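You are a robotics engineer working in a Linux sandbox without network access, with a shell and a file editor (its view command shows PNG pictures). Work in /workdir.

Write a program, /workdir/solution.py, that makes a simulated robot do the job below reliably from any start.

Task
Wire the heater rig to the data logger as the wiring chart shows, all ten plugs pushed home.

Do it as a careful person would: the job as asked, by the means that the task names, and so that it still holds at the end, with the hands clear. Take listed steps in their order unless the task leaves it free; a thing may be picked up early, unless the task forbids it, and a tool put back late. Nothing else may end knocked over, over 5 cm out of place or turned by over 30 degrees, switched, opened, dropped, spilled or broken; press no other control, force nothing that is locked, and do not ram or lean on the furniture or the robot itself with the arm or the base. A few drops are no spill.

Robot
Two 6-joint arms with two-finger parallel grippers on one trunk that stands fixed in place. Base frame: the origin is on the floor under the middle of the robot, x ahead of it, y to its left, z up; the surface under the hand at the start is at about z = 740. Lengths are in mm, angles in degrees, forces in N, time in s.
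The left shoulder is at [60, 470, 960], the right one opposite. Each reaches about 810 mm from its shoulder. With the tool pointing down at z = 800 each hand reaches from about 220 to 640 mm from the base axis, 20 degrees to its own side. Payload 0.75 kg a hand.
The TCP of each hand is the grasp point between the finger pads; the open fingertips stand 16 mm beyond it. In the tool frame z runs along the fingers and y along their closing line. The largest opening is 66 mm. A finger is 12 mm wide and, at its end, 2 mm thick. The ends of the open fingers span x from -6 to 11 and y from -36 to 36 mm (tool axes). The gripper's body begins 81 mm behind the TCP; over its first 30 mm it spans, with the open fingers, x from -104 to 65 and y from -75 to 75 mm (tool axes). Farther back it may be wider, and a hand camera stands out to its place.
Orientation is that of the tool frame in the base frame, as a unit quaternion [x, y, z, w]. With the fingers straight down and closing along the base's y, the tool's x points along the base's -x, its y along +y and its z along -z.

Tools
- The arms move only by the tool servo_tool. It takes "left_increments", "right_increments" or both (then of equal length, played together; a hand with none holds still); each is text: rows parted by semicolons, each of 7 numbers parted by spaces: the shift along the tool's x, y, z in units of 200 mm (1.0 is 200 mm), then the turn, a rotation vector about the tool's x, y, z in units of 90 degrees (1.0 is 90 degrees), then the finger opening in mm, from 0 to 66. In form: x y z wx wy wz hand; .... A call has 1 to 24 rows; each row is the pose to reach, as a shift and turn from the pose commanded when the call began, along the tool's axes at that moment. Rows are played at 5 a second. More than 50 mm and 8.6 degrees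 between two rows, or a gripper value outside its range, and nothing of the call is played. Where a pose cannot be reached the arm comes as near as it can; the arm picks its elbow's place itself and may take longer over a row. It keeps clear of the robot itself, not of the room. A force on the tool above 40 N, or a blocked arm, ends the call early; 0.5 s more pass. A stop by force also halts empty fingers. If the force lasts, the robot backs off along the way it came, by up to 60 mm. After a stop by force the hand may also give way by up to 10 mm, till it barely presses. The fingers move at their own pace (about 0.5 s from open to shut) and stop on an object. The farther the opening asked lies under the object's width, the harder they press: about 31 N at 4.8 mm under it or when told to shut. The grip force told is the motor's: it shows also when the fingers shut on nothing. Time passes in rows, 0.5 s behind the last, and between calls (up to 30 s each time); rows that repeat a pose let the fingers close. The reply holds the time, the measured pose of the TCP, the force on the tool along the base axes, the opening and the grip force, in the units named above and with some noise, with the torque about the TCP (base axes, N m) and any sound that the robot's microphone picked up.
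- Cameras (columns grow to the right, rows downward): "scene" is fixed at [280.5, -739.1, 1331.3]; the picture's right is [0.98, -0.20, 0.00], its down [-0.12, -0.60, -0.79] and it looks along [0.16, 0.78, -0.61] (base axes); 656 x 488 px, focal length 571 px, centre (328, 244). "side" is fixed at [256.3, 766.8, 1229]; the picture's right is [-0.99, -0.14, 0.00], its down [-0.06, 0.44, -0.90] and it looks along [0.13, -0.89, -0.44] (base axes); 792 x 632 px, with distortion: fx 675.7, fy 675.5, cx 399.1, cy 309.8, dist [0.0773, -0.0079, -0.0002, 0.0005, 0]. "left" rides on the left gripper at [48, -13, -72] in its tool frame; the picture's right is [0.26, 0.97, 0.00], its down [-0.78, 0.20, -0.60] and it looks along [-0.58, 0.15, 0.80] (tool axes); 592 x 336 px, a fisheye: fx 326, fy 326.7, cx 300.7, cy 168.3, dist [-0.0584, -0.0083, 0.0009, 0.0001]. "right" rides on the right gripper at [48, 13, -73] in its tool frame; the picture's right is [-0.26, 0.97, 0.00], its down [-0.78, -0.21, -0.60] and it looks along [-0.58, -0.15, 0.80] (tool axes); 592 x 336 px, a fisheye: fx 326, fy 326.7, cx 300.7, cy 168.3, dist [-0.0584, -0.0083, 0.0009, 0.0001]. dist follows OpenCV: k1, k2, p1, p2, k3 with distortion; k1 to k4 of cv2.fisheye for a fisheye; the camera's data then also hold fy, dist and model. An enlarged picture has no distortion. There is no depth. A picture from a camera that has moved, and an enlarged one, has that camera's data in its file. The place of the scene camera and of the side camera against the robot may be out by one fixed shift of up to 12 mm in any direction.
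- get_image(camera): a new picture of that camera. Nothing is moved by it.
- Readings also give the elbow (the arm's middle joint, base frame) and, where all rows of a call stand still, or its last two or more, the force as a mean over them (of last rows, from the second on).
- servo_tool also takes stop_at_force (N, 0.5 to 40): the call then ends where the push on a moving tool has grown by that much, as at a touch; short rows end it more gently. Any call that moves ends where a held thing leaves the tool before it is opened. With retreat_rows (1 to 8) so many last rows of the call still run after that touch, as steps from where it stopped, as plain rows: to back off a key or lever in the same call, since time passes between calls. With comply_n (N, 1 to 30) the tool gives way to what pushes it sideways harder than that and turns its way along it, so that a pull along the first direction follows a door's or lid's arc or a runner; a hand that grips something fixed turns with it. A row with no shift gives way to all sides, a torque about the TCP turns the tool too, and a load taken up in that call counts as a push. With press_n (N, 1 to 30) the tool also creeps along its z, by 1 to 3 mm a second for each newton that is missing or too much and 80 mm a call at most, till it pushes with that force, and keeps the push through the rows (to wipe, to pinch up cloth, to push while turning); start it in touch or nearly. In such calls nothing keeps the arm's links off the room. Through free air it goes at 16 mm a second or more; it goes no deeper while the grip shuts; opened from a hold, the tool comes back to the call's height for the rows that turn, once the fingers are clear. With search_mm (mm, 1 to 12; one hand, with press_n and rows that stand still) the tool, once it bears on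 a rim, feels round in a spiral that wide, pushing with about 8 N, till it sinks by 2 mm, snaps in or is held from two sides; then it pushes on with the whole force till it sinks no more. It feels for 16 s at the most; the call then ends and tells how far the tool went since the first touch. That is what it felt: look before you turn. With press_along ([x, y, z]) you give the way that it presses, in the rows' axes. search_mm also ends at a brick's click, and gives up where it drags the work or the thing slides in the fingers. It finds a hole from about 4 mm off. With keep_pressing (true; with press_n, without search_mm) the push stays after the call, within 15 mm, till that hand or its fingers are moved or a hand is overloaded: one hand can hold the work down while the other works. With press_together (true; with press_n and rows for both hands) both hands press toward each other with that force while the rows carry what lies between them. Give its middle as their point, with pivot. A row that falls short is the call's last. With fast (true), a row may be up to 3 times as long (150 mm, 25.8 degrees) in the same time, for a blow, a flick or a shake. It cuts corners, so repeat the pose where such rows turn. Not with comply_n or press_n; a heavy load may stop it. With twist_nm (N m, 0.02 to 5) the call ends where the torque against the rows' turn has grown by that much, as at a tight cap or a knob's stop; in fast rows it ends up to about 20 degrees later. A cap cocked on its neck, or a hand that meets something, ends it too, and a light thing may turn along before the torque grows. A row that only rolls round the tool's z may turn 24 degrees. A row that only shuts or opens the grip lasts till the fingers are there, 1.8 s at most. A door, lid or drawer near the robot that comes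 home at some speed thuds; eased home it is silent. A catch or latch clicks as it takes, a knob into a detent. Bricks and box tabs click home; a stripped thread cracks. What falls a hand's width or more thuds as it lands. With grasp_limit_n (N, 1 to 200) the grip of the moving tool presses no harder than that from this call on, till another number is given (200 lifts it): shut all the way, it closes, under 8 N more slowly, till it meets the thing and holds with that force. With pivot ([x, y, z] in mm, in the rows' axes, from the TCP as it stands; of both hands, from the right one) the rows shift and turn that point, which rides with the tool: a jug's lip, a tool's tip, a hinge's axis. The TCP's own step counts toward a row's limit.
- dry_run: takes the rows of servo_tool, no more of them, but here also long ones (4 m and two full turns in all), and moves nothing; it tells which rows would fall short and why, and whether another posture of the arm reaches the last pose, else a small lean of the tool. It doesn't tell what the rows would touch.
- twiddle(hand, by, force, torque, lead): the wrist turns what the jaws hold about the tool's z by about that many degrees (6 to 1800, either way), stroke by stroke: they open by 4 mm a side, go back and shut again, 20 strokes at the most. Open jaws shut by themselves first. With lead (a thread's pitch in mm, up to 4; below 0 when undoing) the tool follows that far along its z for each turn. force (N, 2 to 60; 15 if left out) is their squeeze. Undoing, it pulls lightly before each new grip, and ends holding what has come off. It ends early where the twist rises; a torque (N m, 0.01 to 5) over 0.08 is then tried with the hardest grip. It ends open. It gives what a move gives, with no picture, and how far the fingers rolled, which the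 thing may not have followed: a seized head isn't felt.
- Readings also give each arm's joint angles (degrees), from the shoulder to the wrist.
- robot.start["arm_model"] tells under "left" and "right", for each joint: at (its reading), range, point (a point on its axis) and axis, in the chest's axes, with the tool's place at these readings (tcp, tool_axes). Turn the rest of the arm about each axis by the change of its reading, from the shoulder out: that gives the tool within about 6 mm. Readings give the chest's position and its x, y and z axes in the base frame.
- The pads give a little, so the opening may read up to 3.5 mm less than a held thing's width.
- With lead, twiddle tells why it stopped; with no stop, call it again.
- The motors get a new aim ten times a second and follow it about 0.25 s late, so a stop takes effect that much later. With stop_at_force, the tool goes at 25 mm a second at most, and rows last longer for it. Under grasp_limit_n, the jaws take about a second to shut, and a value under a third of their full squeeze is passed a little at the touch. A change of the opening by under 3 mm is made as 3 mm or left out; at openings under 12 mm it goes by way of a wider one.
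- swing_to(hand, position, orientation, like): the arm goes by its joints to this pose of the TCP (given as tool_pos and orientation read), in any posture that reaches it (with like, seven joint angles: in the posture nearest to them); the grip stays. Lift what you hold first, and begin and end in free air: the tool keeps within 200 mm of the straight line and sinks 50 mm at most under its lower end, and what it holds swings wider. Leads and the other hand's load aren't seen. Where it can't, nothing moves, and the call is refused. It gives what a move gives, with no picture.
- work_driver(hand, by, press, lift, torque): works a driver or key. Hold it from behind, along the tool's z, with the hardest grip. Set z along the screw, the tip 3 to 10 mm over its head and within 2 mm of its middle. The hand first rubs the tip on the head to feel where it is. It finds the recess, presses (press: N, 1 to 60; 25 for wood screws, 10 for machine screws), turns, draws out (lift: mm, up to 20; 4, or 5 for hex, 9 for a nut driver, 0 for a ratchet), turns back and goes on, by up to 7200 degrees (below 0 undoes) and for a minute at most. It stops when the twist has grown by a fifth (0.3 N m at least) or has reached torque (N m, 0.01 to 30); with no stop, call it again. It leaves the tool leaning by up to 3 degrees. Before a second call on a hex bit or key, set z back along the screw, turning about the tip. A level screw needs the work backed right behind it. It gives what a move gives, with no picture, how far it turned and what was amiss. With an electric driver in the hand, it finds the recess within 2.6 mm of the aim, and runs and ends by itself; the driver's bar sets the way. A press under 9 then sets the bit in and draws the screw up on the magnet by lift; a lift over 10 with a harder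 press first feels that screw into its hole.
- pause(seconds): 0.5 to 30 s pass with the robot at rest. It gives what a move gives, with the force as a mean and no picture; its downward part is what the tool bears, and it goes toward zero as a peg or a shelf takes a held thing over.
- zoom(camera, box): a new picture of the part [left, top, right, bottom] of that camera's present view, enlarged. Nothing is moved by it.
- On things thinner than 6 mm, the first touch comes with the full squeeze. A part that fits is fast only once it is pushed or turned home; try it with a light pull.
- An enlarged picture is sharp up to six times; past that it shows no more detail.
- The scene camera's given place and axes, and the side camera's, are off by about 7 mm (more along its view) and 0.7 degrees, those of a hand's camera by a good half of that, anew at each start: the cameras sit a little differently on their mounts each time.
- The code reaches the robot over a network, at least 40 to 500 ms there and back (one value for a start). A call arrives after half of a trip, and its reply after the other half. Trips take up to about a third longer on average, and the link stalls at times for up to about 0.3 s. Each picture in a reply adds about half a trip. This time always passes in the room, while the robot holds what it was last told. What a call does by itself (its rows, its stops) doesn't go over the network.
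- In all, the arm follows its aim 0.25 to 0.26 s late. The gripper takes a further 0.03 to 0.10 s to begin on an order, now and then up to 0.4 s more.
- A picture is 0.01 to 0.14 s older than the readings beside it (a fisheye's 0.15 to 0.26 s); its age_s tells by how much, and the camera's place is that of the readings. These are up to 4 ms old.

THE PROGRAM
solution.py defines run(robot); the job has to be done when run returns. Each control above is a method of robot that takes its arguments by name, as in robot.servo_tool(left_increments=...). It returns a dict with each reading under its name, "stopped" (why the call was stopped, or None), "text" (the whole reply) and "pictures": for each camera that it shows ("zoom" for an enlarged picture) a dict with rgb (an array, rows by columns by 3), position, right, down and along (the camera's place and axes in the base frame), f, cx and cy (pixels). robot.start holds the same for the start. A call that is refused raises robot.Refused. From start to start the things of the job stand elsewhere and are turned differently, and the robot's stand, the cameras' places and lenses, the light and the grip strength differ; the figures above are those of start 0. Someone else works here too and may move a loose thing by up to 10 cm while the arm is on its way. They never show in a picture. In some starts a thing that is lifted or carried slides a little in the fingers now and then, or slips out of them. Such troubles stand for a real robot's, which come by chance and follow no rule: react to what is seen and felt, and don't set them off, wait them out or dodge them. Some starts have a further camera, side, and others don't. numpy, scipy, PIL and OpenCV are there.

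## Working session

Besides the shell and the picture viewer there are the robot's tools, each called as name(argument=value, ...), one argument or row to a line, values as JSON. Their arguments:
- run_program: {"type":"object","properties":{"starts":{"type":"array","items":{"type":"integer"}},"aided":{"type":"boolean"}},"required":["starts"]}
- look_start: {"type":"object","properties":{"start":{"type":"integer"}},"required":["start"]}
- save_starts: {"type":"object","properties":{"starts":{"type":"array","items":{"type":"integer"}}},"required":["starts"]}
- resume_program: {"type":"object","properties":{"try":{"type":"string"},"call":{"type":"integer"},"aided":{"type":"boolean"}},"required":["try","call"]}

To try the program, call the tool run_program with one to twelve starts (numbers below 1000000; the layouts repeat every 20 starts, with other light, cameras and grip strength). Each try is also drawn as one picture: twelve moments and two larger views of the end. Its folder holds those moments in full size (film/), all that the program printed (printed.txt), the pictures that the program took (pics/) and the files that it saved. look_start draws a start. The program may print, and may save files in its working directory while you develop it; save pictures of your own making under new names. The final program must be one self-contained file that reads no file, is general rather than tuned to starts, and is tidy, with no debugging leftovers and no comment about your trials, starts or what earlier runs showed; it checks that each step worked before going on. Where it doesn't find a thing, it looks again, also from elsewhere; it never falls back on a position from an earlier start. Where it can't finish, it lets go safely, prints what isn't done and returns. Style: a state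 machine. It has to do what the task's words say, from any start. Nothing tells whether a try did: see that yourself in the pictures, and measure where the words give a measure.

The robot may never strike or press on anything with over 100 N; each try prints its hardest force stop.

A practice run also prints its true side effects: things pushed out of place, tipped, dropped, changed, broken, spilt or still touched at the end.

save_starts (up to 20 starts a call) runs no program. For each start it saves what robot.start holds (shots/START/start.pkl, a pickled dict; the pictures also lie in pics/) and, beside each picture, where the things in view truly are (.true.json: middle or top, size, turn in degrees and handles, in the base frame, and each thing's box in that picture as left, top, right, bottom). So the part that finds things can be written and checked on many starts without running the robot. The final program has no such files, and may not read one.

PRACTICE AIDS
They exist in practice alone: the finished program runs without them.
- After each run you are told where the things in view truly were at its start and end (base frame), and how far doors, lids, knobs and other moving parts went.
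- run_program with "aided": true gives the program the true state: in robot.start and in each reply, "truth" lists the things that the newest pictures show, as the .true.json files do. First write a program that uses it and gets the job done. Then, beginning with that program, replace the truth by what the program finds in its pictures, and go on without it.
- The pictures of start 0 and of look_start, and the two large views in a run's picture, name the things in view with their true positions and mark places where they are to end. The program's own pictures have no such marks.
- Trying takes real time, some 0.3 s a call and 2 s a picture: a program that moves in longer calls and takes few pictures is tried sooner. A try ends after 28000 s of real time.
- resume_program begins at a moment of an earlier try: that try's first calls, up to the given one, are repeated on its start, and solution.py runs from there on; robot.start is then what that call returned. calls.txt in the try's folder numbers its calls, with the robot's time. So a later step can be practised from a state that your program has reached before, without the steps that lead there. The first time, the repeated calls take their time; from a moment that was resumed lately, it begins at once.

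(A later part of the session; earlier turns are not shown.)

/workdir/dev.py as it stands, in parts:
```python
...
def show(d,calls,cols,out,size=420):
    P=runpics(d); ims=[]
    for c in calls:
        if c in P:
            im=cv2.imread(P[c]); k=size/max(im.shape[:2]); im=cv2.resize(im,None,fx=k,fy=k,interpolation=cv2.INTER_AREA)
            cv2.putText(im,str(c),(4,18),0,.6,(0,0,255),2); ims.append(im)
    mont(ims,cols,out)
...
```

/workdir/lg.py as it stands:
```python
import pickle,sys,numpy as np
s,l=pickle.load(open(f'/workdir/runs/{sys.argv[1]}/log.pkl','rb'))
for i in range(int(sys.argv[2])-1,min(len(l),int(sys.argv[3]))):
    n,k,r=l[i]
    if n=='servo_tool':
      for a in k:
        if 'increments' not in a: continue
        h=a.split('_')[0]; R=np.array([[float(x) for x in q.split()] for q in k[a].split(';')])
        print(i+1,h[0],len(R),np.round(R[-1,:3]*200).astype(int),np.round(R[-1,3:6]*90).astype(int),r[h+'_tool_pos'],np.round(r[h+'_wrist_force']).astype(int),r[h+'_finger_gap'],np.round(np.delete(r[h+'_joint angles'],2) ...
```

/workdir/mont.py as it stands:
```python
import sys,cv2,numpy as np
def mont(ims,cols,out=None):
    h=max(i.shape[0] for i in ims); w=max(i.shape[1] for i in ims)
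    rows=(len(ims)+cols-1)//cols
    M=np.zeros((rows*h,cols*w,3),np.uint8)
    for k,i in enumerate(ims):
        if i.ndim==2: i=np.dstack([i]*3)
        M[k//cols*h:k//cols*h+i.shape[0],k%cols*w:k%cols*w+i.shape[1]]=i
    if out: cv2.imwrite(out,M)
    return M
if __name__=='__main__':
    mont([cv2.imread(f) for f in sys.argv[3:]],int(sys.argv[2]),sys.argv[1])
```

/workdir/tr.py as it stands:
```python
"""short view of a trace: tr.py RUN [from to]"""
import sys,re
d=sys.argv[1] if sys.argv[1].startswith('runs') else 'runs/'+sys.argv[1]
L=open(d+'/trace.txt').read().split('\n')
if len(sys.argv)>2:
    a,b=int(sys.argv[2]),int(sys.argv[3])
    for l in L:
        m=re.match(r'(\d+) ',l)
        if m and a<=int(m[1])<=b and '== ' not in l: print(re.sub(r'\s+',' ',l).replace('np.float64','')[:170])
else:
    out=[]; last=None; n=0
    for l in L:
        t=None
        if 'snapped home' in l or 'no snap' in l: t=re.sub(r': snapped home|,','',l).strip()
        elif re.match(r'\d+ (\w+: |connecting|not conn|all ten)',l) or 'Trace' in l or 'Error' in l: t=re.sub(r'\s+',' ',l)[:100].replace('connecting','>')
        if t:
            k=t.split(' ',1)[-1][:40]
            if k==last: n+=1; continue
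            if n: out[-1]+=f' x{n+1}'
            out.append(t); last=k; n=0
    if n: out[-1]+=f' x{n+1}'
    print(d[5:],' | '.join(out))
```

run_program(
  starts=[61,86,67,69,73,75,82,78,74,64,65,77],
)

```text
start 61: the program ran to its end; ended at 769 s after 507 calls; force stops 5, the hardest at 47 N; side effects: none; picture: runs/016_start61/film.png
truly, at the start (base frame, mm): thermocouple lead middle [268.0, -32.0, 742.0]; thermocouple plug middle [265.0, 218.0, 746.0], turned 1.0 degrees; thermocouple plug middle [271.0, -281.0, 746.0], turned -179.0 degrees; thermocouple lead middle [332.0, -119.0, 743.0]; thermocouple plug middle [322.0, 130.0, 746.0], turned 0.0 degrees; thermocouple plug middle [376.0, -363.0, 746.0], turned -164.0 degrees; thermocouple lead middle [368.0, -16.0, 742.0]; thermocouple plug middle [382.0, 232.0, 746.0], turned -3.0 degrees; thermocouple plug middle [403.0, -258.0, 746.0], turned -157.0 degrees; heater lead middle [349.0, -209.0, 743.0]; heater plug middle [385.0, 30.0, 746.0], turned 3.0 degrees; heater plug middle [305.0, -451.0, 746.0], turned 171.0 degrees; fan lead middle [461.0, 6.0, 742.0]; fan plug middle [480.0, 255.0, 746.0], turned -4.0 degrees; fan plug middle [444.0, -243.0, 746.0], turned 176.0 degrees; wiring chart middle [696.0, -136.0, 906.0], turned -91.0 degrees
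truly, at the end (base frame, mm): thermocouple lead middle [346.0, -31.0, 756.0]; thermocouple plug middle [472.0, 70.0, 776.0], turned -90.0 degrees; thermocouple plug middle [472.0, -130.0, 776.0], turned -90.0 degrees; thermocouple lead middle [372.0, -57.0, 757.0]; thermocouple plug middle [472.0, 115.0, 776.0], turned -90.0 degrees; thermocouple plug middle [472.0, -220.0, 776.0], turned -90.0 degrees; thermocouple lead middle [380.0, -18.0, 754.0]; thermocouple plug middle [472.0, 160.0, 776.0], turned -90.0 degrees; thermocouple plug middle [472.0, -175.0, 776.0], turned -90.0 degrees; heater lead middle [376.0, -134.0, 756.0]; heater plug middle [470.0, 25.0, 776.0], turned -90.0 degrees; heater plug middle [471.0, -310.0, 776.0], turned -90.0 degrees; fan lead middle [411.0, -115.0, 758.0]; fan plug middle [473.0, -20.0, 776.0], turned -90.0 degrees; fan plug middle [471.0, -265.0, 776.0], turned -90.0 degrees; wiring chart middle [696.0, -136.0, 906.0], turned -91.0 degrees
home 10 setbacks 5 real s 1248

start 86: the program ran to its end; ended at 812 s after 545 calls; force stops 0; side effects: none; picture: runs/016_start86/film.png
truly, at the start (base frame, mm): thermocouple lead middle [349.0, -32.0, 742.0]; thermocouple plug middle [364.0, 217.0, 746.0], turned -3.0 degrees; thermocouple plug middle [334.0, -281.0, 746.0], turned 177.0 degrees; thermocouple lead middle [475.0, -197.0, 743.0]; thermocouple plug middle [518.0, 47.0, 747.0], turned -16.0 degrees; thermocouple plug middle [452.0, -446.0, 746.0], turned 175.0 degrees; thermocouple lead middle [432.0, 27.0, 743.0]; thermocouple plug middle [472.0, 270.0, 746.0], turned -8.0 degrees; thermocouple plug middle [404.0, -217.0, 746.0], turned 178.0 degrees; heater lead middle [414.0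, -113.0, 744.0]; heater plug middle [428.0, 132.0, 746.0], turned -13.0 degrees; heater plug middle [413.0, -361.0, 746.0], turned 179.0 degrees; fan lead middle [494.0, -109.0, 742.0]; fan plug middle [492.0, 141.0, 746.0], turned 0.0 degrees; fan plug middle [494.0, -358.0, 746.0], turned -180.0 degrees
truly, at the end (base frame, mm): thermocouple lead middle [395.0, -30.0, 756.0]; thermocouple plug middle [522.0, 70.0, 776.0], turned -90.0 degrees; thermocouple plug middle [521.0, -130.0, 776.0], turned -90.0 degrees; thermocouple lead middle [439.0, -73.0, 755.0]; thermocouple plug middle [522.0, 115.0, 776.0], turned -90.0 degrees; thermocouple plug middle [522.0, -220.0, 776.0], turned -89.0 degrees; thermocouple lead middle [441.0, -16.0, 758.0]; thermocouple plug middle [522.0, 160.0, 776.0], turned -90.0 degrees; thermocouple plug middle [522.0, -175.0, 776.0], turned -90.0 degrees; heater lead middle [427.0, -146.0, 753.0]; heater plug middle [521.0, 25.0, 776.0], turned -90.0 degrees; heater plug middle [521.0, -310.0, 776.0], turned -90.0 degrees; fan lead middle [468.0, -149.0, 773.0]; fan plug middle [523.0, -20.0, 776.0], turned -91.0 degrees; fan plug middle [523.0, -265.0, 776.0], turned -91.0 degrees
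home 10 setbacks 2 real s 1447

start 67: the program ran to its end; ended at 745 s after 562 calls; force stops 0; side effects: none; picture: runs/016_start67/film.png
truly, at the start (base frame, mm): thermocouple lead middle [227.0, 49.0, 742.0]; thermocouple plug middle [227.0, 298.0, 746.0], turned 0.0 degrees; thermocouple plug middle [226.0, -201.0, 746.0], turned 180.0 degrees; thermocouple lead middle [248.0, -26.0, 742.0]; thermocouple plug middle [260.0, 222.0, 746.0], turned -3.0 degrees; thermocouple plug middle [237.0, -276.0, 746.0], turned 176.0 degrees; thermocouple lead middle [307.0, 79.0, 742.0]; thermocouple plug middle [312.0, 329.0, 746.0], turned -1.0 degrees; thermocouple plug middle [300.0, -170.0, 746.0], turned 179.0 degrees; heater lead middle [368.0, -111.0, 743.0]; heater plug middle [389.0, 135.0, 747.0], turned -4.0 degrees; heater plug middle [346.0, -358.0, 746.0], turned 175.0 degrees; fan lead middle [388.0, 2.0, 742.0]; fan plug middle [377.0, 252.0, 746.0], turned 3.0 degrees; fan plug middle [402.0, -247.0, 746.0], turned -177.0 degrees; wiring chart middle [652.0, -124.0, 906.0], turned -89.0 degrees
truly, at the end (base frame, mm): thermocouple lead middle [295.0, 18.0, 756.0]; thermocouple plug middle [421.0, 120.0, 776.0], turned -90.0 degrees; thermocouple plug middle [421.0, -80.0, 776.0], turned -90.0 degrees; thermocouple lead middle [322.0, 40.0, 755.0]; thermocouple plug middle [422.0, 210.0, 776.0], turned -90.0 degrees; thermocouple plug middle [422.0, -125.0, 776.0], turned -90.0 degrees; thermocouple lead middle [322.0, -5.0, 755.0]; thermocouple plug middle [422.0, 165.0, 776.0], turned -90.0 degrees; thermocouple plug middle [422.0, -170.0, 776.0], turned -90.0 degrees; heater lead middle [337.0, -109.0, 753.0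]; heater plug middle [421.0, 75.0, 776.0], turned -90.0 degrees; heater plug middle [420.0, -260.0, 776.0], turned -90.0 degrees; fan lead middle [339.0, -60.0, 757.0]; fan plug middle [423.0, 30.0, 776.0], turned -91.0 degrees; fan plug middle [423.0, -215.0, 776.0], turned -90.0 degrees; wiring chart middle [652.0, -124.0, 906.0], turned -89.0 degrees
home 10 setbacks 0 real s 1098

start 69: the program ran to its end; ended at 4048 s after 1961 calls; force stops 0; side effects: none; picture: runs/016_start69/film.png
truly, at the start (base frame, mm): thermocouple lead middle [279.0, 6.0, 742.0]; thermocouple plug middle [286.0, 255.0, 746.0], turned -1.0 degrees; thermocouple plug middle [273.0, -243.0, 746.0], turned 178.0 degrees; thermocouple lead middle [317.0, -113.0, 742.0]; thermocouple plug middle [322.0, 136.0, 746.0], turned -1.0 degrees; thermocouple plug middle [315.0, -363.0, 746.0], turned 179.0 degrees; thermocouple lead middle [343.0, 33.0, 742.0]; thermocouple plug middle [342.0, 283.0, 746.0], turned 0.0 degrees; thermocouple plug middle [342.0, -216.0, 746.0], turned -180.0 degrees; heater lead middle [440.0, -129.0, 742.0]; heater plug middle [453.0, 118.0, 746.0], turned -3.0 degrees; heater plug middle [431.0, -377.0, 746.0], turned 177.0 degrees; fan lead middle [468.0, 77.0, 742.0]; fan plug middle [485.0, 326.0, 746.0], turned -4.0 degrees; fan plug middle [454.0, -173.0, 746.0], turned 177.0 degrees; wiring chart middle [703.0, 17.0, 906.0], turned -93.0 degrees
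truly, at the end (base frame, mm): thermocouple lead middle [401.0, -31.0, 767.0]; thermocouple plug middle [472.0, 164.0, 776.0], turned -88.0 degrees; thermocouple plug middle [396.0, -227.0, 757.0], turned -68.0 degrees; thermocouple lead middle [376.0, 45.0, 754.0]; thermocouple plug middle [472.0, 210.0, 776.0], turned -90.0 degrees; thermocouple plug middle [472.0, -125.0, 776.0], turned -89.0 degrees; thermocouple lead middle [352.0, 0.0, 755.0]; thermocouple plug middle [472.0, 120.0, 776.0], turned -90.0 degrees; thermocouple plug middle [472.0, -80.0, 776.0], turned -90.0 degrees; heater lead middle [383.0, -72.0, 756.0]; heater plug middle [471.0, 75.0, 776.0], turned -91.0 degrees; heater plug middle [471.0, -260.0, 776.0], turned -90.0 degrees; fan lead middle [397.0, -80.0, 753.0]; fan plug middle [473.0, 30.0, 776.0], turned -90.0 degrees; fan plug middle [473.0, -215.0, 776.0], turned -90.0 degrees; antistatic foam pad middle [320.0, -720.0, 810.0]
home 9 setbacks 27 real s 4190

start 73: the program ran to its end; ended at 1442 s after 778 calls; force stops 0; side effects: none; picture: runs/016_start73/film.png
truly, at the start (base frame, mm): thermocouple lead middle [248.0, -23.0, 742.0]; thermocouple plug middle [255.0, 227.0, 746.0], turned -2.0 degrees; thermocouple plug middle [240.0, -272.0, 746.0], turned 178.0 degrees; thermocouple lead middle [358.0, -177.0, 743.0]; thermocouple plug middle [396.0, 69.0, 747.0], turned -11.0 degrees; thermocouple plug middle [331.0, -424.0, 746.0], turned 173.0 degrees; thermocouple lead middle [342.0, -83.0, 743.0]; thermocouple plug middle [327.0, 163.0, 746.0], turned 8.0 degrees; thermocouple plug middle [361.0, -328.0, 746.0], turned 179.0 degrees; heater lead middle [397.0, -207.0, 744.0]; heater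 plug middle [341.0, 34.0, 749.0], turned 13.0 degrees; heater plug middle [452.0, -449.0, 746.0], turned -167.0 degrees; fan lead middle [379.0, -64.0, 743.0]; fan plug middle [374.0, 184.0, 746.0], turned 1.0 degrees; fan plug middle [397.0, -310.0, 746.0], turned -167.0 degrees; wiring chart middle [655.0, -105.0, 906.0], turned -88.0 degrees
truly, at the end (base frame, mm): thermocouple lead middle [295.0, -30.0, 756.0]; thermocouple plug middle [422.0, 70.0, 776.0], turned -89.0 degrees; thermocouple plug middle [421.0, -130.0, 776.0], turned -90.0 degrees; thermocouple lead middle [344.0, -66.0, 752.0]; thermocouple plug middle [422.0, 115.0, 776.0], turned -90.0 degrees; thermocouple plug middle [422.0, -220.0, 776.0], turned -90.0 degrees; thermocouple lead middle [329.0, -18.0, 753.0]; thermocouple plug middle [422.0, 160.0, 776.0], turned -90.0 degrees; thermocouple plug middle [422.0, -175.0, 776.0], turned -89.0 degrees; heater lead middle [329.0, -135.0, 757.0]; heater plug middle [421.0, 25.0, 776.0], turned -90.0 degrees; heater plug middle [421.0, -310.0, 776.0], turned -90.0 degrees; fan lead middle [348.0, -110.0, 757.0]; fan plug middle [423.0, -20.0, 776.0], turned -90.0 degrees; fan plug middle [423.0, -265.0, 776.0], turned -90.0 degrees; wiring chart middle [655.0, -105.0, 906.0], turned -88.0 degrees
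home 10 setbacks 49 real s 1640

start 75: the program ran to its end; ended at 902 s after 541 calls; force stops 0; side effects: none; picture: runs/016_start75/film.png
truly, at the start (base frame, mm): thermocouple lead middle [245.0, 61.0, 742.0]; thermocouple plug middle [261.0, 310.0, 746.0], turned -4.0 degrees; thermocouple plug middle [228.0, -188.0, 746.0], turned 176.0 degrees; thermocouple lead middle [252.0, -158.0, 742.0]; thermocouple plug middle [264.0, 90.0, 746.0], turned -3.0 degrees; thermocouple plug middle [241.0, -408.0, 746.0], turned 177.0 degrees; thermocouple lead middle [389.0, 102.0, 742.0]; thermocouple plug middle [389.0, 350.0, 746.0], turned 1.0 degrees; thermocouple plug middle [421.0, -144.0, 746.0], turned -167.0 degrees; heater lead middle [362.0, -108.0, 743.0]; heater plug middle [427.0, 119.0, 746.0], turned -13.0 degrees; heater plug middle [333.0, -348.0, 746.0], turned 171.0 degrees; fan lead middle [379.0, -23.0, 744.0]; fan plug middle [405.0, 218.0, 746.0], turned -13.0 degrees; fan plug middle [385.0, -258.0, 747.0], turned -160.0 degrees; wiring chart middle [656.0, -95.0, 906.0], turned -91.0 degrees
truly, at the end (base frame, mm): thermocouple lead middle [295.0, 18.0, 756.0]; thermocouple plug middle [422.0, 120.0, 776.0], turned -90.0 degrees; thermocouple plug middle [421.0, -80.0, 776.0], turned -90.0 degrees; thermocouple lead middle [321.0, -2.0, 756.0]; thermocouple plug middle [422.0, 165.0, 776.0], turned -90.0 degrees; thermocouple plug middle [422.0, -170.0, 776.0], turned -90.0 degrees; thermocouple lead middle [326.0, 51.0, 753.0]; thermocouple plug middle [421.0, 210.0, 776.0], turned -90.0 degrees; thermocouple plug middle [421.0, -125.0, 776.0], turned -89.0 degrees; heater lead middle [326.0, -97.0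, 754.0]; heater plug middle [421.0, 75.0, 776.0], turned -90.0 degrees; heater plug middle [419.0, -260.0, 776.0], turned -89.0 degrees; fan lead middle [321.0, -68.0, 756.0]; fan plug middle [423.0, 30.0, 776.0], turned -91.0 degrees; fan plug middle [422.0, -215.0, 776.0], turned -90.0 degrees; wiring chart middle [656.0, -95.0, 906.0], turned -91.0 degrees
home 10 setbacks 0 real s 1331

start 82: the program ran to its end; ended at 1272 s after 704 calls; force stops 5, the hardest at 49 N; side effects: none; picture: runs/016_start82/film.png
truly, at the start (base frame, mm): thermocouple lead middle [377.0, 117.0, 742.0]; thermocouple plug middle [430.0, 361.0, 746.0], turned -12.0 degrees; thermocouple plug middle [323.0, -127.0, 746.0], turned 168.0 degrees; thermocouple lead middle [379.0, -90.0, 743.0]; thermocouple plug middle [404.0, 157.0, 747.0], turned -14.0 degrees; thermocouple plug middle [383.0, -339.0, 746.0], turned -179.0 degrees; thermocouple lead middle [388.0, 30.0, 743.0]; thermocouple plug middle [361.0, 276.0, 746.0], turned 1.0 degrees; thermocouple plug middle [402.0, -217.0, 746.0], turned -178.0 degrees; heater lead middle [481.0, -174.0, 743.0]; heater plug middle [528.0, 68.0, 746.0], turned -11.0 degrees; heater plug middle [450.0, -419.0, 746.0], turned 173.0 degrees; fan lead middle [496.0, 28.0, 742.0]; fan plug middle [482.0, 278.0, 746.0], turned 3.0 degrees; fan plug middle [513.0, -221.0, 746.0], turned -177.0 degrees
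truly, at the end (base frame, mm): thermocouple lead middle [412.0, 48.0, 757.0]; thermocouple plug middle [522.0, 120.0, 776.0], turned -90.0 degrees; thermocouple plug middle [522.0, -80.0, 776.0], turned -90.0 degrees; thermocouple lead middle [427.0, 47.0, 757.0]; thermocouple plug middle [521.0, 210.0, 776.0], turned -90.0 degrees; thermocouple plug middle [522.0, -125.0, 776.0], turned -90.0 degrees; thermocouple lead middle [425.0, -10.0, 753.0]; thermocouple plug middle [522.0, 165.0, 776.0], turned -90.0 degrees; thermocouple plug middle [522.0, -170.0, 776.0], turned -90.0 degrees; heater lead middle [434.0, -113.0, 764.0]; heater plug middle [520.0, 75.0, 776.0], turned -90.0 degrees; heater plug middle [521.0, -260.0, 776.0], turned -90.0 degrees; fan lead middle [430.0, -69.0, 758.0]; fan plug middle [523.0, 30.0, 776.0], turned -90.0 degrees; fan plug middle [523.0, -215.0, 776.0], turned -90.0 degrees; antistatic foam pad middle [370.0, -720.0, 810.0]
home 10 setbacks 6 real s 1853

start 78: the program ran to its end; ended at 797 s after 512 calls; force stops 0; side effects: none; picture: runs/016_start78/film.png
truly, at the start (base frame, mm): thermocouple lead middle [289.0, 63.0, 742.0]; thermocouple plug middle [306.0, 312.0, 746.0], turned -4.0 degrees; thermocouple plug middle [272.0, -186.0, 746.0], turned 176.0 degrees; thermocouple lead middle [441.0, -160.0, 743.0]; thermocouple plug middle [447.0, 89.0, 746.0], turned 3.0 degrees; thermocouple plug middle [435.0, -409.0, 746.0], turned 179.0 degrees; thermocouple lead middle [428.0, 100.0, 744.0]; thermocouple plug middle [408.0, 344.0, 746.0], turned 8.0 degrees; thermocouple plug middle [463.0, -140.0, 749.0], turned -176.0 degrees; heater lead middle [390.0, -130.0, 742.0]; heater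 plug middle [400.0, 118.0, 746.0], turned -1.0 degrees; heater plug middle [379.0, -377.0, 746.0], turned 178.0 degrees; fan lead middle [428.0, 29.0, 744.0]; fan plug middle [400.0, 275.0, 746.0], turned 1.0 degrees; fan plug middle [457.0, -216.0, 747.0], turned -171.0 degrees; wiring chart middle [705.0, 19.0, 906.0], turned -87.0 degrees
truly, at the end (base frame, mm): thermocouple lead middle [370.0, -4.0, 757.0]; thermocouple plug middle [472.0, 165.0, 776.0], turned -90.0 degrees; thermocouple plug middle [471.0, -170.0, 776.0], turned -90.0 degrees; thermocouple lead middle [408.0, -36.0, 756.0]; thermocouple plug middle [472.0, 120.0, 776.0], turned -91.0 degrees; thermocouple plug middle [472.0, -80.0, 776.0], turned -90.0 degrees; thermocouple lead middle [393.0, 36.0, 753.0]; thermocouple plug middle [472.0, 210.0, 776.0], turned -90.0 degrees; thermocouple plug middle [472.0, -125.0, 776.0], turned -90.0 degrees; heater lead middle [371.0, -90.0, 755.0]; heater plug middle [470.0, 75.0, 776.0], turned -90.0 degrees; heater plug middle [471.0, -260.0, 776.0], turned -90.0 degrees; fan lead middle [408.0, -37.0, 756.0]; fan plug middle [473.0, 30.0, 776.0], turned -91.0 degrees; fan plug middle [472.0, -215.0, 776.0], turned -90.0 degrees; antistatic foam pad middle [320.0, -720.0, 810.0]
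home 10 setbacks 1 real s 1314

start 74: the program ran to its end; ended at 961 s after 596 calls; force stops 0; side effects: none; picture: runs/016_start74/film.png
truly, at the start (base frame, mm): thermocouple lead middle [219.0, -45.0, 742.0]; thermocouple plug middle [216.0, 204.0, 746.0], turned 1.0 degrees; thermocouple plug middle [223.0, -295.0, 746.0], turned -179.0 degrees; thermocouple lead middle [290.0, -74.0, 742.0]; thermocouple plug middle [283.0, 175.0, 746.0], turned 2.0 degrees; thermocouple plug middle [299.0, -324.0, 746.0], turned -178.0 degrees; thermocouple lead middle [323.0, 81.0, 742.0]; thermocouple plug middle [344.0, 330.0, 746.0], turned -5.0 degrees; thermocouple plug middle [320.0, -168.0, 746.0], turned -174.0 degrees; heater lead middle [359.0, -163.0, 742.0]; heater plug middle [350.0, 85.0, 746.0], turned 2.0 degrees; heater plug middle [367.0, -410.0, 746.0], turned -178.0 degrees; fan lead middle [415.0, 83.0, 743.0]; fan plug middle [456.0, 329.0, 746.0], turned -9.0 degrees; fan plug middle [376.0, -164.0, 746.0], turned 171.0 degrees; wiring chart middle [654.0, 6.0, 906.0], turned -87.0 degrees
truly, at the end (base frame, mm): thermocouple lead middle [296.0, 20.0, 755.0]; thermocouple plug middle [422.0, 120.0, 776.0], turned -90.0 degrees; thermocouple plug middle [422.0, -80.0, 776.0], turned -90.0 degrees; thermocouple lead middle [321.0, 43.0, 756.0]; thermocouple plug middle [422.0, 210.0, 776.0], turned -90.0 degrees; thermocouple plug middle [422.0, -125.0, 776.0], turned -90.0 degrees; thermocouple lead middle [323.0, -3.0, 754.0]; thermocouple plug middle [422.0, 165.0, 776.0], turned -90.0 degrees; thermocouple plug middle [422.0, -170.0, 776.0], turned -90.0 degrees; heater lead middle [336.0, -109.0, 754.0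]; heater plug middle [421.0, 75.0, 776.0], turned -89.0 degrees; heater plug middle [421.0, -260.0, 776.0], turned -89.0 degrees; fan lead middle [365.0, -51.0, 757.0]; fan plug middle [422.0, 30.0, 776.0], turned 87.0 degrees; fan plug middle [423.0, -215.0, 776.0], turned -90.0 degrees; antistatic foam pad middle [400.0, -717.0, 813.0]
home 10 setbacks 4 real s 1366

start 64: the program ran to its end; ended at 757 s after 493 calls; force stops 0; side effects: none; picture: runs/016_start64/film.png
truly, at the start (base frame, mm): thermocouple lead middle [324.0, 25.0, 742.0]; thermocouple plug middle [319.0, 275.0, 746.0], turned 1.0 degrees; thermocouple plug middle [328.0, -224.0, 746.0], turned -179.0 degrees; thermocouple lead middle [356.0, -104.0, 742.0]; thermocouple plug middle [373.0, 145.0, 746.0], turned -4.0 degrees; thermocouple plug middle [340.0, -353.0, 746.0], turned 176.0 degrees; thermocouple lead middle [419.0, 21.0, 742.0]; thermocouple plug middle [428.0, 269.0, 746.0], turned -10.0 degrees; thermocouple plug middle [414.0, -228.0, 746.0], turned 178.0 degrees; heater lead middle [440.0, -73.0, 742.0]; heater plug middle [438.0, 175.0, 746.0], turned 4.0 degrees; heater plug middle [443.0, -321.0, 746.0], turned -179.0 degrees; fan lead middle [493.0, -62.0, 742.0]; fan plug middle [509.0, 187.0, 746.0], turned -3.0 degrees; fan plug middle [479.0, -312.0, 746.0], turned 177.0 degrees
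truly, at the end (base frame, mm): thermocouple lead middle [396.0, 18.0, 756.0]; thermocouple plug middle [522.0, 120.0, 776.0], turned -90.0 degrees; thermocouple plug middle [522.0, -80.0, 776.0], turned -90.0 degrees; thermocouple lead middle [421.0, 44.0, 758.0]; thermocouple plug middle [522.0, 210.0, 776.0], turned -90.0 degrees; thermocouple plug middle [522.0, -125.0, 776.0], turned -90.0 degrees; thermocouple lead middle [428.0, 4.0, 752.0]; thermocouple plug middle [522.0, 165.0, 776.0], turned -90.0 degrees; thermocouple plug middle [521.0, -170.0, 776.0], turned -89.0 degrees; heater lead middle [441.0, -87.0, 752.0]; heater plug middle [521.0, 75.0, 776.0], turned -90.0 degrees; heater plug middle [521.0, -260.0, 776.0], turned -90.0 degrees; fan lead middle [428.0, -64.0, 754.0]; fan plug middle [522.0, 30.0, 776.0], turned -90.0 degrees; fan plug middle [523.0, -215.0, 776.0], turned -90.0 degrees; antistatic foam pad middle [370.0, -720.0, 810.0]
home 10 setbacks 0 real s 1172

start 65: the program ran to its end; ended at 744 s after 487 calls; force stops 0; side effects: none; picture: runs/016_start65/film.png
truly, at the start (base frame, mm): thermocouple lead middle [324.0, 63.0, 742.0]; thermocouple plug middle [329.0, 312.0, 746.0], turned -1.0 degrees; thermocouple plug middle [319.0, -187.0, 746.0], turned 179.0 degrees; thermocouple lead middle [357.0, -64.0, 742.0]; thermocouple plug middle [364.0, 185.0, 746.0], turned -1.0 degrees; thermocouple plug middle [353.0, -313.0, 746.0], turned 179.0 degrees; thermocouple lead middle [390.0, 21.0, 742.0]; thermocouple plug middle [382.0, 270.0, 746.0], turned 2.0 degrees; thermocouple plug middle [395.0, -228.0, 746.0], turned -178.0 degrees; heater lead middle [512.0, -109.0, 742.0]; heater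 plug middle [484.0, 137.0, 746.0], turned 6.0 degrees; heater plug middle [540.0, -355.0, 746.0], turned -174.0 degrees; fan lead middle [487.0, 16.0, 742.0]; fan plug middle [464.0, 265.0, 746.0], turned 5.0 degrees; fan plug middle [511.0, -233.0, 746.0], turned -175.0 degrees
truly, at the end (base frame, mm): thermocouple lead middle [396.0, 17.0, 756.0]; thermocouple plug middle [522.0, 120.0, 776.0], turned -90.0 degrees; thermocouple plug middle [522.0, -80.0, 776.0], turned -89.0 degrees; thermocouple lead middle [421.0, 43.0, 758.0]; thermocouple plug middle [522.0, 210.0, 776.0], turned -90.0 degrees; thermocouple plug middle [522.0, -125.0, 776.0], turned -90.0 degrees; thermocouple lead middle [429.0, 2.0, 751.0]; thermocouple plug middle [522.0, 165.0, 776.0], turned -90.0 degrees; thermocouple plug middle [522.0, -170.0, 776.0], turned -90.0 degrees; heater lead middle [438.0, -85.0, 754.0]; heater plug middle [521.0, 75.0, 776.0], turned -90.0 degrees; heater plug middle [521.0, -260.0, 776.0], turned -90.0 degrees; fan lead middle [421.0, -58.0, 754.0]; fan plug middle [523.0, 30.0, 776.0], turned -90.0 degrees; fan plug middle [523.0, -215.0, 776.0], turned -90.0 degrees; antistatic foam pad middle [370.0, -720.0, 810.0]
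home 10 setbacks 0 real s 1153

start 77: the program ran to its end; ended at 1485 s after 813 calls; force stops 8, the hardest at 50 N; side effects: none; picture: runs/016_start77/film.png
truly, at the start (base frame, mm): thermocouple lead middle [329.0, 13.0, 742.0]; thermocouple plug middle [320.0, 263.0, 746.0], turned 2.0 degrees; thermocouple plug middle [338.0, -236.0, 746.0], turned -178.0 degrees; thermocouple lead middle [372.0, -119.0, 742.0]; thermocouple plug middle [383.0, 130.0, 746.0], turned -2.0 degrees; thermocouple plug middle [364.0, -368.0, 746.0], turned 178.0 degrees; thermocouple lead middle [417.0, 5.0, 742.0]; thermocouple plug middle [429.0, 255.0, 746.0], turned -3.0 degrees; thermocouple plug middle [404.0, -243.0, 746.0], turned 177.0 degrees; heater lead middle [532.0, -186.0, 742.0]; heater plug middle [510.0, 61.0, 746.0], turned 5.0 degrees; heater plug middle [554.0, -433.0, 746.0], turned -175.0 degrees; fan lead middle [481.0, 53.0, 742.0]; fan plug middle [467.0, 302.0, 746.0], turned 3.0 degrees; fan plug middle [498.0, -197.0, 746.0], turned -177.0 degrees
truly, at the end (base frame, mm): thermocouple lead middle [396.0, 19.0, 756.0]; thermocouple plug middle [521.0, 120.0, 776.0], turned -90.0 degrees; thermocouple plug middle [522.0, -80.0, 776.0], turned -90.0 degrees; thermocouple lead middle [422.0, 44.0, 755.0]; thermocouple plug middle [522.0, 210.0, 776.0], turned -90.0 degrees; thermocouple plug middle [522.0, -125.0, 776.0], turned -90.0 degrees; thermocouple lead middle [422.0, -3.0, 754.0]; thermocouple plug middle [522.0, 165.0, 776.0], turned -90.0 degrees; thermocouple plug middle [521.0, -170.0, 776.0], turned -90.0 degrees; heater lead middle [510.0, -182.0, 744.0]; heater plug middle [484.0, 49.0, 746.0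], turned -28.0 degrees; heater plug middle [509.0, -369.0, 749.0], turned -82.0 degrees; fan lead middle [427.0, -57.0, 754.0]; fan plug middle [523.0, 30.0, 776.0], turned -91.0 degrees; fan plug middle [523.0, -215.0, 776.0], turned -90.0 degrees; antistatic foam pad middle [370.0, -720.0, 810.0]
home 8 setbacks 31 real s 1849
```

```bash
cd /workdir && for s in 61 86 69 73 82 78 74 77; do python3 tr.py 016_start$s | cut -c1-2200; echo; done
```

```text
016_start61 46 > FAN to TACHO | 91 TACHO | 112 FAN | 124 > BASE to CH 2 | 157 fetch: stopped in row 4 (right hand): the force on the tool passed its limit at 47 N (the readin | 159 recover: stopped in row 6 (right hand): the force on the tool passed its limit at 40 N (the read x3 | 165 recover: stopped in row 7 (right hand): the force on the tool passed its limit at 40 N (the read | 200 BASE | 223 CH 2 | 233 > HEATER to 24 V | 294 HEATER | 319 24 V | 329 > FIN to CH 3 | 375 FIN | 400 CH 3 | 410 > AIR to CH 1 | 458 CH 1 | 479 AIR | 505 all ten plugs are home

016_start86 42 > FAN to TACHO | 89 FAN | 114 TACHO | 128 > FIN to CH 3 | 151 fetch: the fingers closed to 26.6 mm on the yellow plug | 201 fetch: the fingers closed to 2.4 mm on the yellow plug | 236 FIN | 259 CH 3 | 269 > BASE to CH 2 | 331 CH 2 | 352 BASE | 362 > HEATER to 24 V | 421 HEATER | 442 24 V | 452 > AIR to CH 1 | 494 CH 1 | 517 AIR | 543 all ten plugs are home

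016_start69 44 > FAN to TACHO | 90 TACHO | 113 FAN | 123 > HEATER to 24 V | 125 fetch: there is no free spot for the red plug x10 | 184 fetch: the fingers closed to 0.0 mm on the red plug | 356 > AIR to CH 1 | 404 CH 1 | 427 AIR | 465 > BASE to CH 2 | 523 BASE | 544 CH 2 | 554 > FIN to CH 3 | 600 CH 3 | 623 FIN | 651 > HEATER to 24 V | 781 24 V | 804 HEATER | 916 fetch: the fingers closed to 0.0 mm on the yellow plug | 970 fetch: no yellow plug was found x15 | 1959 not connected: CH 3 to FIN

016_start73 44 > FIN to CH 3 | 46 fetch: the yellow plug lies where the fingers cannot get at it x16 | 130 > AIR to CH 1 | 132 fetch: the yellow plug lies where the fingers cannot get at it x16 | 240 > FAN to TACHO | 290 TACHO | 317 FAN | 327 > BASE to CH 2 | 329 fetch: the yellow plug lies where the fingers cannot get at it x16 | 439 > HEATER to 24 V | 479 HEATER | 500 24 V | 520 > FIN to CH 3 | 522 fetch: the yellow plug lies where the fingers cannot get at it | 572 FIN | 595 CH 3 | 605 > BASE to CH 2 | 647 BASE | 674 CH 2 | 684 > AIR to CH 1 | 729 CH 1 | 750 AIR | 776 all ten plugs are home

016_start82 42 > BASE to CH 2 | 89 BASE | 110 CH 2 | 152 > HEATER to 24 V | 158 fetch: the left hand has no clear way to [505. 40. 802.] | 246 HEATER | 269 24 V | 279 > FAN to TACHO | 369 TACHO | 392 FAN | 402 > FIN to CH 3 | 417 fetch: stopped in row 6 (right hand): the force on the tool passed its limit at 40 N (the readin | 420 recover: stopped in row 5 (right hand): the force on the tool passed its limit at 46 N (the read | 423 recover: stopped in row 3 (right hand): the force on the tool passed its limit at 47 N (the read x3 | 512 CH 3 | 535 FIN | 545 > AIR to CH 1 | 587 CH 1 | 608 AIR | 676 24 V | 702 all ten plugs are home

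016_start78 42 > BASE to CH 2 | 100 fetch: the fingers closed to 27.4 mm on the yellow plug | 135 CH 2 | 160 BASE | 174 > AIR to CH 1 | 222 AIR | 245 CH 1 | 257 > FAN to TACHO | 300 TACHO | 321 FAN | 333 > HEATER to 24 V | 382 HEATER | 407 24 V | 417 > FIN to CH 3 | 461 CH 3 | 484 FIN | 510 all ten plugs are home

016_start74 46 > FAN to TACHO | 90 TACHO | 130 fetch: the fingers closed to 17.1 mm on the blue plug | 145 fetch: the blue plug is not where it was x3 | 204 FAN | 216 > HEATER to 24 V | 256 HEATER | 277 24 V | 287 > FIN to CH 3 | 357 CH 3 | 378 FIN | 388 > BASE to CH 2 | 435 BASE | 456 CH 2 | 466 > AIR to CH 1 | 547 AIR | 568 CH 1 | 594 all ten plugs are home

016_start77 44 > HEATER to 24 V | 58 fetch: stopped in row 10 (left hand): the held thing left the tool; the commanded pose is now the | 70 fetch: there is no free spot for the red plug x15 | 157 > FAN to TACHO | 199 TACHO | 220 FAN | 236 > FIN to CH 3 | 285 CH 3 | 306 FIN | 318 > BASE to CH 2 | 364 BASE | 385 CH 2 | 399 > AIR to CH 1 | 440 CH 1 | 467 AIR | 495 > HEATER to 24 V | 506 fetch: stopped in row 9 (left hand): the force on the tool passed its limit at 40 N (the reading | 523 fetch: stopped in row 7 (left hand): the force on the tool passed its limit at 40 N (the reading | 542 fetch: stopped in row 10 (left hand): the held thing left the tool; the commanded pose is now th | 562 fetch: the fingers closed to 17.6 mm on the red plug | 581 fetch: stopped in row 8 (left hand): the force on the tool passed its limit at 40 N (the reading | 600 fetch: stopped in row 6 (left hand): the force on the tool passed its limit at 40 N (the reading | 620 fetch: stopped in row 9 (left hand): the force on the tool passed its limit at 40 N (the reading | 638 fetch: stopped in row 6 (left hand): the force on the tool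 passed its limit at 40 N (the reading | 668 > HEATER to 24 V | 699 carry: stopped in row 15 (left hand): the force on the tool passed its limit at 40 N (the readin | 701 carry: the left hand did not get where it was sent | 722 fetch: the fingers closed to 0.0 mm on the red plug | 737 fetch: stopped in row 4 (left hand): the held thing left the tool; the commanded pose is now the | 752 fetch: the fingers closed to 0.0 mm on the red plug | 768 fetch: stopped in row 2 (left hand): the force on the tool passed its limit at 50 N (the reading | 782 fetch: stopped in row 5 (left hand): the held thing left the tool; the commanded pose is now the | 811 not connected: HEATER to 24 V
```

```bash
cd /workdir && python3 tr.py 016_start69 113 360 | grep -v "near\|down " | cut -c1-190 | head -90
```

```text
113 FAN: snapped home
123 loose [('y', 343, 278, 746, 89, 1.4), ('y', 287, 251, 749, 88, 1.39), ('y', 321, 131, 749, 89, 1.36), ('r', 358, 66, 748, 141, 1.31)]
123 loose [('y', 311, -363, 746, -91, 1.38), ('y', 339, -216, 747, -90, 1.38), ('y', 271, -243, 749, -93, 1.37), ('r', 428, -380, 744, -93, 1.36)]
123 connecting HEATER to 24 V
125 grip 3.8 [17, 15, 0, 180, 4.0, 0.5, False, False] roll 0 [359.1 67.3 747.5] [140.4 -1.3 2.5]
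125 fetch: there is no free spot for the red plug
130 grip 3.8 [27, 15, 0, 180, 4.0, 0.5, False, False] roll 0 [358.9 66.6 747.7] [140.5 -0.9 2.9]
130 fetch: there is no free spot for the red plug
135 grip 4.1 [17, 0, 0, 180, 4.0, 4.6, False, False] roll 0 [359.6 67.1 747.8] [140.5 -1.1 2.8]
135 fetch: there is no free spot for the red plug
140 grip 4.1 [27, 0, 0, 180, 4.0, 4.6, False, False] roll 0 [358.8 67.3 747.8] [140.4 -1.2 2.9]
140 fetch: there is no free spot for the red plug
145 grip 4.7 [8, 0, 0, 180, 4.0, 4.6, False, False] roll 0 [358.7 67. 747.3] [140.5 -1.4 2.9]
145 fetch: there is no free spot for the red plug
150 grip 5.3 [17, 15, 0, 180, 4.0, 0.5, False, False] roll 0 [359.4 67.3 747.7] [140.6 -1.2 2.6]
150 fetch: there is no free spot for the red plug
155 grip 5.3 [27, 15, 0, 180, 4.0, 0.5, False, False] roll 0 [358.8 67. 747.6] [140.5 -1.4 2.8]
155 fetch: there is no free spot for the red plug
160 grip 5.6 [17, 0, 0, 180, 4.0, 4.6, False, False] roll 0 [359.1 66.9 747.9] [140.6 -1. 2.8]
160 fetch: there is no free spot for the red plug
165 grip 5.6 [27, 0, 0, 180, 4.0, 4.6, False, False] roll 0 [359.3 66.9 747.5] [140.6 -1.3 3. ]
165 fetch: there is no free spot for the red plug
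170 grip 5.7 [8, 15, 0, 180, 4.0, 0.5, False, False] roll 0 [359.2 67.3 747.7] [140.6 -1.4 2.9]
170 fetch: there is no free spot for the red plug
175 grip 5.9 [40.5, -12, 0, 180, 3.5, -0.5, False, True] roll 0 [359.2 67. 747.6] [140.5 -1.4 3.1]
175 spot [376.1 107.8 748.5] [80.5 0. 0. ]
184 fetch: the fingers closed to 0.0 mm on the red plug
192 grip 5.9 [42.5, 0, 0, 180, 3.5, -0.5, False, True] roll 0 [358.9 67.6 747.9] [142.3 -1.8 2.5]
192 spot [305.4 78. 748.5] [82.3 0. 0. ]
210 grip 5.5 [8, 15, 0, 0, 4.0, 0.5, False, False] roll 0 [301.4 63. 748.1] [88. 1. 1.2]
210 spot [382. 90. 748.5] [88. 0. 0.]
226 grip 5.3 [8, 15, 0, 0, 4.0, 0.5, False, False] roll 0 [378.9 73.6 747.5] [85.4 0.1 3.8]
226 spot [400.2 120.5 748.5] [85.4 0. 0. ]
241 grip 5.3 [8, 15, 0, 0, 4.0, 0.5, False, False] roll 0 [397.2 101.8 747.4] [83.3 0.2 3.6]
241 spot [379.2 148.7 748.5] [83.3 0. 0. ]
255 grip 5.3 [8, 15, 0, 0, 4.0, 0.5, False, False] roll 0 [375.6 131.3 747.4] [86.5 -0.8 3.8]
255 spot [396.6 178.3 748.5] [86.5 0. 0. ]
271 grip 5.3 [8, 15, 0, 0, 4.0, 0.5, False, False] roll 0 [394.2 158.1 747.4] [88.1 -0.5 3.8]
271 spot [394.8 215.1 748.5] [88.1 0. 0. ]
287 grip 5.3 [8, 15, 0, 0, 4.0, 0.5, False, False] roll 0 [391.7 197.8 746.9] [87.8 -0.3 3.9]
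287 spot [392.3 254.7 748.5] [87.8 0. 0. ]
302 grip 5.3 [8, 15, 0, 0, 4.0, 0.5, False, False] roll 0 [390.3 236.2 746.8] [86.2 -1. 3.3]
302 spot [411.5 283.1 748.5] [86.2 0. 0. ]
320 grip 5.3 [8, 15, 0, 0, 4.0, 0.5, False, False] roll 0 [408.6 263.5 747.1] [85.9 -0.3 3.4]
320 spot [389.8 310.5 748.5] [85.9 0. 0. ]
335 grip 5.3 [8, 15, 0, 0, 4.0, 0.5, False, False] roll 0 [385.2 292.5 747. ] [86. -0.4 3.9]
335 spot [366.4 339.4 748.5] [86. 0. 0.]
356 loose [('y', 287, 251, 748, 88, 1.39), ('y', 320, 131, 748, 88, 1.39), ('y', 343, 278, 747, 89, 1.33), ('r', 363, 322, 747, 88, 1.4)]
356 loose [('y', 311, -363, 746, -91, 1.4), ('y', 270, -243, 749, -93, 1.39), ('y', 338, -216, 747, -89, 1.38), ('r', 411, -169, 746, -84, 1.36)]
356 connecting AIR to CH 1
358 grip 0.0 [21, 25, 0, 0, 5.5, 1.4, True, False] roll 0 [ 339.5 -216.1 747.8] [-89.9 -0.6 -2.2]
```

```bash
cd /workdir && python3 tr.py 016_start69 620 975 | grep -v "near\|down \| FIN \[\| HEATER \[\| 24 V \[" | cut -c1-170 | head -90
```

```text
621 ! heard: snap
623 FIN: snapped home
627 loose [('r', 363, 322, 747, 87, 1.45)]
627 loose [('r', 383, -140, 747, -86, 1.43)]
629 BASE gap 0.6 0.75 109 0.93
631 FIN gap 0.5 0.75 137 0.93
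633 AIR gap 0.3 0.75 219 0.93
635 FAN gap 1.1 0.69 172 1.0
638 CH 1 gap 0.0 0.75 103 0.93
640 CH 2 gap 0.9 0.75 157 0.97
642 CH 3 gap 0.3 0.74 196 0.93
644 TACHO gap 0.1 0.75 224 1.0
651 loose [('r', 363, 322, 748, 87, 1.44)]
651 loose [('r', 382, -140, 747, -86, 1.34)]
651 connecting HEATER to 24 V
653 grip 5.1 [27, 0, 0, 0, 4.0, 4.6, False, False] roll 0 [ 382.6 -140.6 747. ] [-85.6 -1.2 -3.2]
653 spot [ 323.9 -207.6 748.5] [-85.6 0. 0. ]
663 ! heard: pop
713 grip 5.7 [40.5, -12, 0, 180, 3.5, -0.5, False, True] roll 0 [ 322.4 -187.2 746.6] [-107.3 0.6 0.2]
713 spot [ 307.4 -253.4 748.5] [-107.3 0. 0. ]
729 grip 4.5 [8, 0, 0, 0, 4.0, 4.6, False, False] roll 0 [ 310.8 -237.9 748. ] [-106. 1.4 -2.9]
729 spot [ 306.1 -294.2 748.5] [-106. 0. 0.]
743 grip 0.1 [21, 25, 0, 0, 5.5, 1.4, True, False] roll 0 [ 308.6 -278.4 747.3] [-104.4 1.8 -3.5]
755 grip 0.1 [21, 25, 0, 0, 5.5, 1.4, True, False] roll 0 [362.9 209.3 747.6] [87.2 0.1 3.5]
779 ! heard: snap
781 24 V: snapped home
802 ! heard: snap
804 HEATER: snapped home
808 loose []
808 loose []
810 BASE gap 0.6 0.75 115 0.93
812 FIN gap 0.9 0.74 167 0.97
814 AIR gap 0.4 0.75 196 0.93
816 HEATER gap 0.5 0.78 201 1.0
818 FAN gap 0.7 0.69 169 1.0
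821 CH 1 gap 0.0 0.75 108 0.93
823 CH 2 gap 0.8 0.74 164 0.97
825 CH 3 gap -2.4 0.15 208 0.0
827 CH 3 gap 14.0 0.06 209 0.0
829 CH 3 gap 10.8 0.09 206 0.0
831 CH 3 gap 6.1 0.05 258 0.0
833 TACHO gap 0.2 0.77 249 1.0
835 24 V gap -0.1 0.76 109 1.0
836 loose []
836 loose []
904 grip 3.8 [8, 15, 0, 180, 4.0, 0.5, False, False] roll 0 [ 396.9 -236. 751.6] [-153.7 3.8 3.4]
904 spot [ 351.7 -263.5 748.5] [-93.7 0. 0. ]
916 fetch: the fingers closed to 0.0 mm on the yellow plug
970 fetch: no yellow plug was found
```

```bash
cd /workdir && python3 tr.py 016_start77 44 72 | cut -c1-190; python3 tr.py 016_start77 495 545 | grep -v "near\|down " | cut -c1-190;  python3 lg.py 016_start77 53 59; python3 - <<'E'
import dev
dev.show('runs/016_start77',[46,49,51,62,64,66,70,497,500,502,512,514,531,533,672],5,'v/a.png',380)
E
```

```text
44 loose [('y', 428, 251, 746, 87, 1.38), ('y', 382, 126, 747, 89, 1.37), ('y', 320, 259, 748, 94, 1.34), ('r', 508, 57, 746, 95, 1.32), ('b', 467, 298, 746, 93, 1.37)]
44 loose [('y', 357, -370, 747, -92, 1.4), ('y', 333, -237, 749, -88, 1.35), ('y', 398, -244, 747, -93, 1.33), ('r', 548, -436, 745, -85, 1.31), ('b', 492, -198, 748, -87
44 connecting HEATER to 24 V
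46 grip 5.2 [8, 0, -17, 0, 4.0, 0.5, False, False] roll 0 [508.3 57.9 747. ] [95.1 1.2 3.5]
46 spot [426.8 134.9 748.5] [95.1 0. 0. ]
50 near 0.86 [ 0.2 0.8 -0.5 -4.9 -1.6 -0.4]
55 down -2.5 [-1.4 -0.1 -0.4] [-6.9 8.6 3.2]
58 ! stopped in row 10 (left hand): the held thing left the tool; the commanded pose is now the measured one
58 fetch: stopped in row 10 (left hand): the held thing left the tool; the commanded pose is now the measured one
70 grip 3.8 [17, 15, 0, 180, 4.0, 0.5, False, False] roll 0 [436.8 27.4 746.1] [136. 0.1 1.5]
70 fetch: there is no free spot for the red plug
495 loose [('r', 427, 21, 747, 124, 1.42)]
495 loose [('r', 548, -436, 746, -85, 1.43)]
495 connecting HEATER to 24 V
497 grip 4.6 [8, 0, 0, 180, 4.0, 4.6, False, False] roll 0 [426.9 21.2 746.6] [123.7 2.5 2.3]
497 spot [397.4 135.4 748.5] [123.7 0. 0. ]
506 ! stopped in row 9 (left hand): the force on the tool passed its limit at 40 N (the readings are from after the stop); the commanded pose is now the measured one
506 fetch: stopped in row 9 (left hand): the force on the tool passed its limit at 40 N (the readings are from after the stop); the commanded pose is now the measured one
514 grip 3.8 [17, 15, 0, 180, 4.0, 0.5, False, False] roll 0 [410.5 29.6 745.6] [120.5 1.8 3.1]
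514 spot [371.9 144.2 748.5] [120.5 0. 0. ]
523 ! stopped in row 7 (left hand): the force on the tool passed its limit at 40 N (the readings are from after the stop); the commanded pose is now the measured one
523 fetch: stopped in row 7 (left hand): the force on the tool passed its limit at 40 N (the readings are from after the stop); the commanded pose is now the measured one
531 grip 5.1 [27, 0, 0, 180, 4.0, 4.6, False, False] roll 0 [417.5 35. 746.4] [110.7 1.7 0.7]
531 spot [341.5 140.9 748.5] [110.7 0. 0. ]
542 ! stopped in row 10 (left hand): the held thing left the tool; the commanded pose is now the measured one
542 fetch: stopped in row 10 (left hand): the held thing left the tool; the commanded pose is now the measured one
53 l 2 [-5 -7 -9] [ 0  1 -2] [501.8, 64.2, 770.8] [ 4 -5 -3] 22.3 [ 48  56  57 -20  57 148] 
54 l 4 [-1  5 19] [ 0 -1  0] [504.5, 64.5, 764.1] [-5  5  3] 22.3 [ 48  57  57 -20  56 148] 
55 l 3 [4 4 1] [0 0 0] [505.3, 65.2, 762.0] [-7  9  3] 22.3 [ 48  57  57 -20  56 148] 
56 l 4 [ 0 -2 -2] [0 0 0] [506.0, 63.5, 761.7] [-1  1  1] 13.0 [ 48  58  56 -20  55 148] 
57 l 6 [  1  -5 -33] [0 1 0] [499.2, 64.5, 782.0] [ 9 -9 -4] 13.0 [ 48  54  59 -20  56 149] 
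58 l 11 [-70  62 -20] [-18   0   0] [434.1, 129.6, 784.3] [ 1 -1  0] 0.0 [ 44  42  80  -4  56 138] stopped in row 10 (left hand): the held 
```

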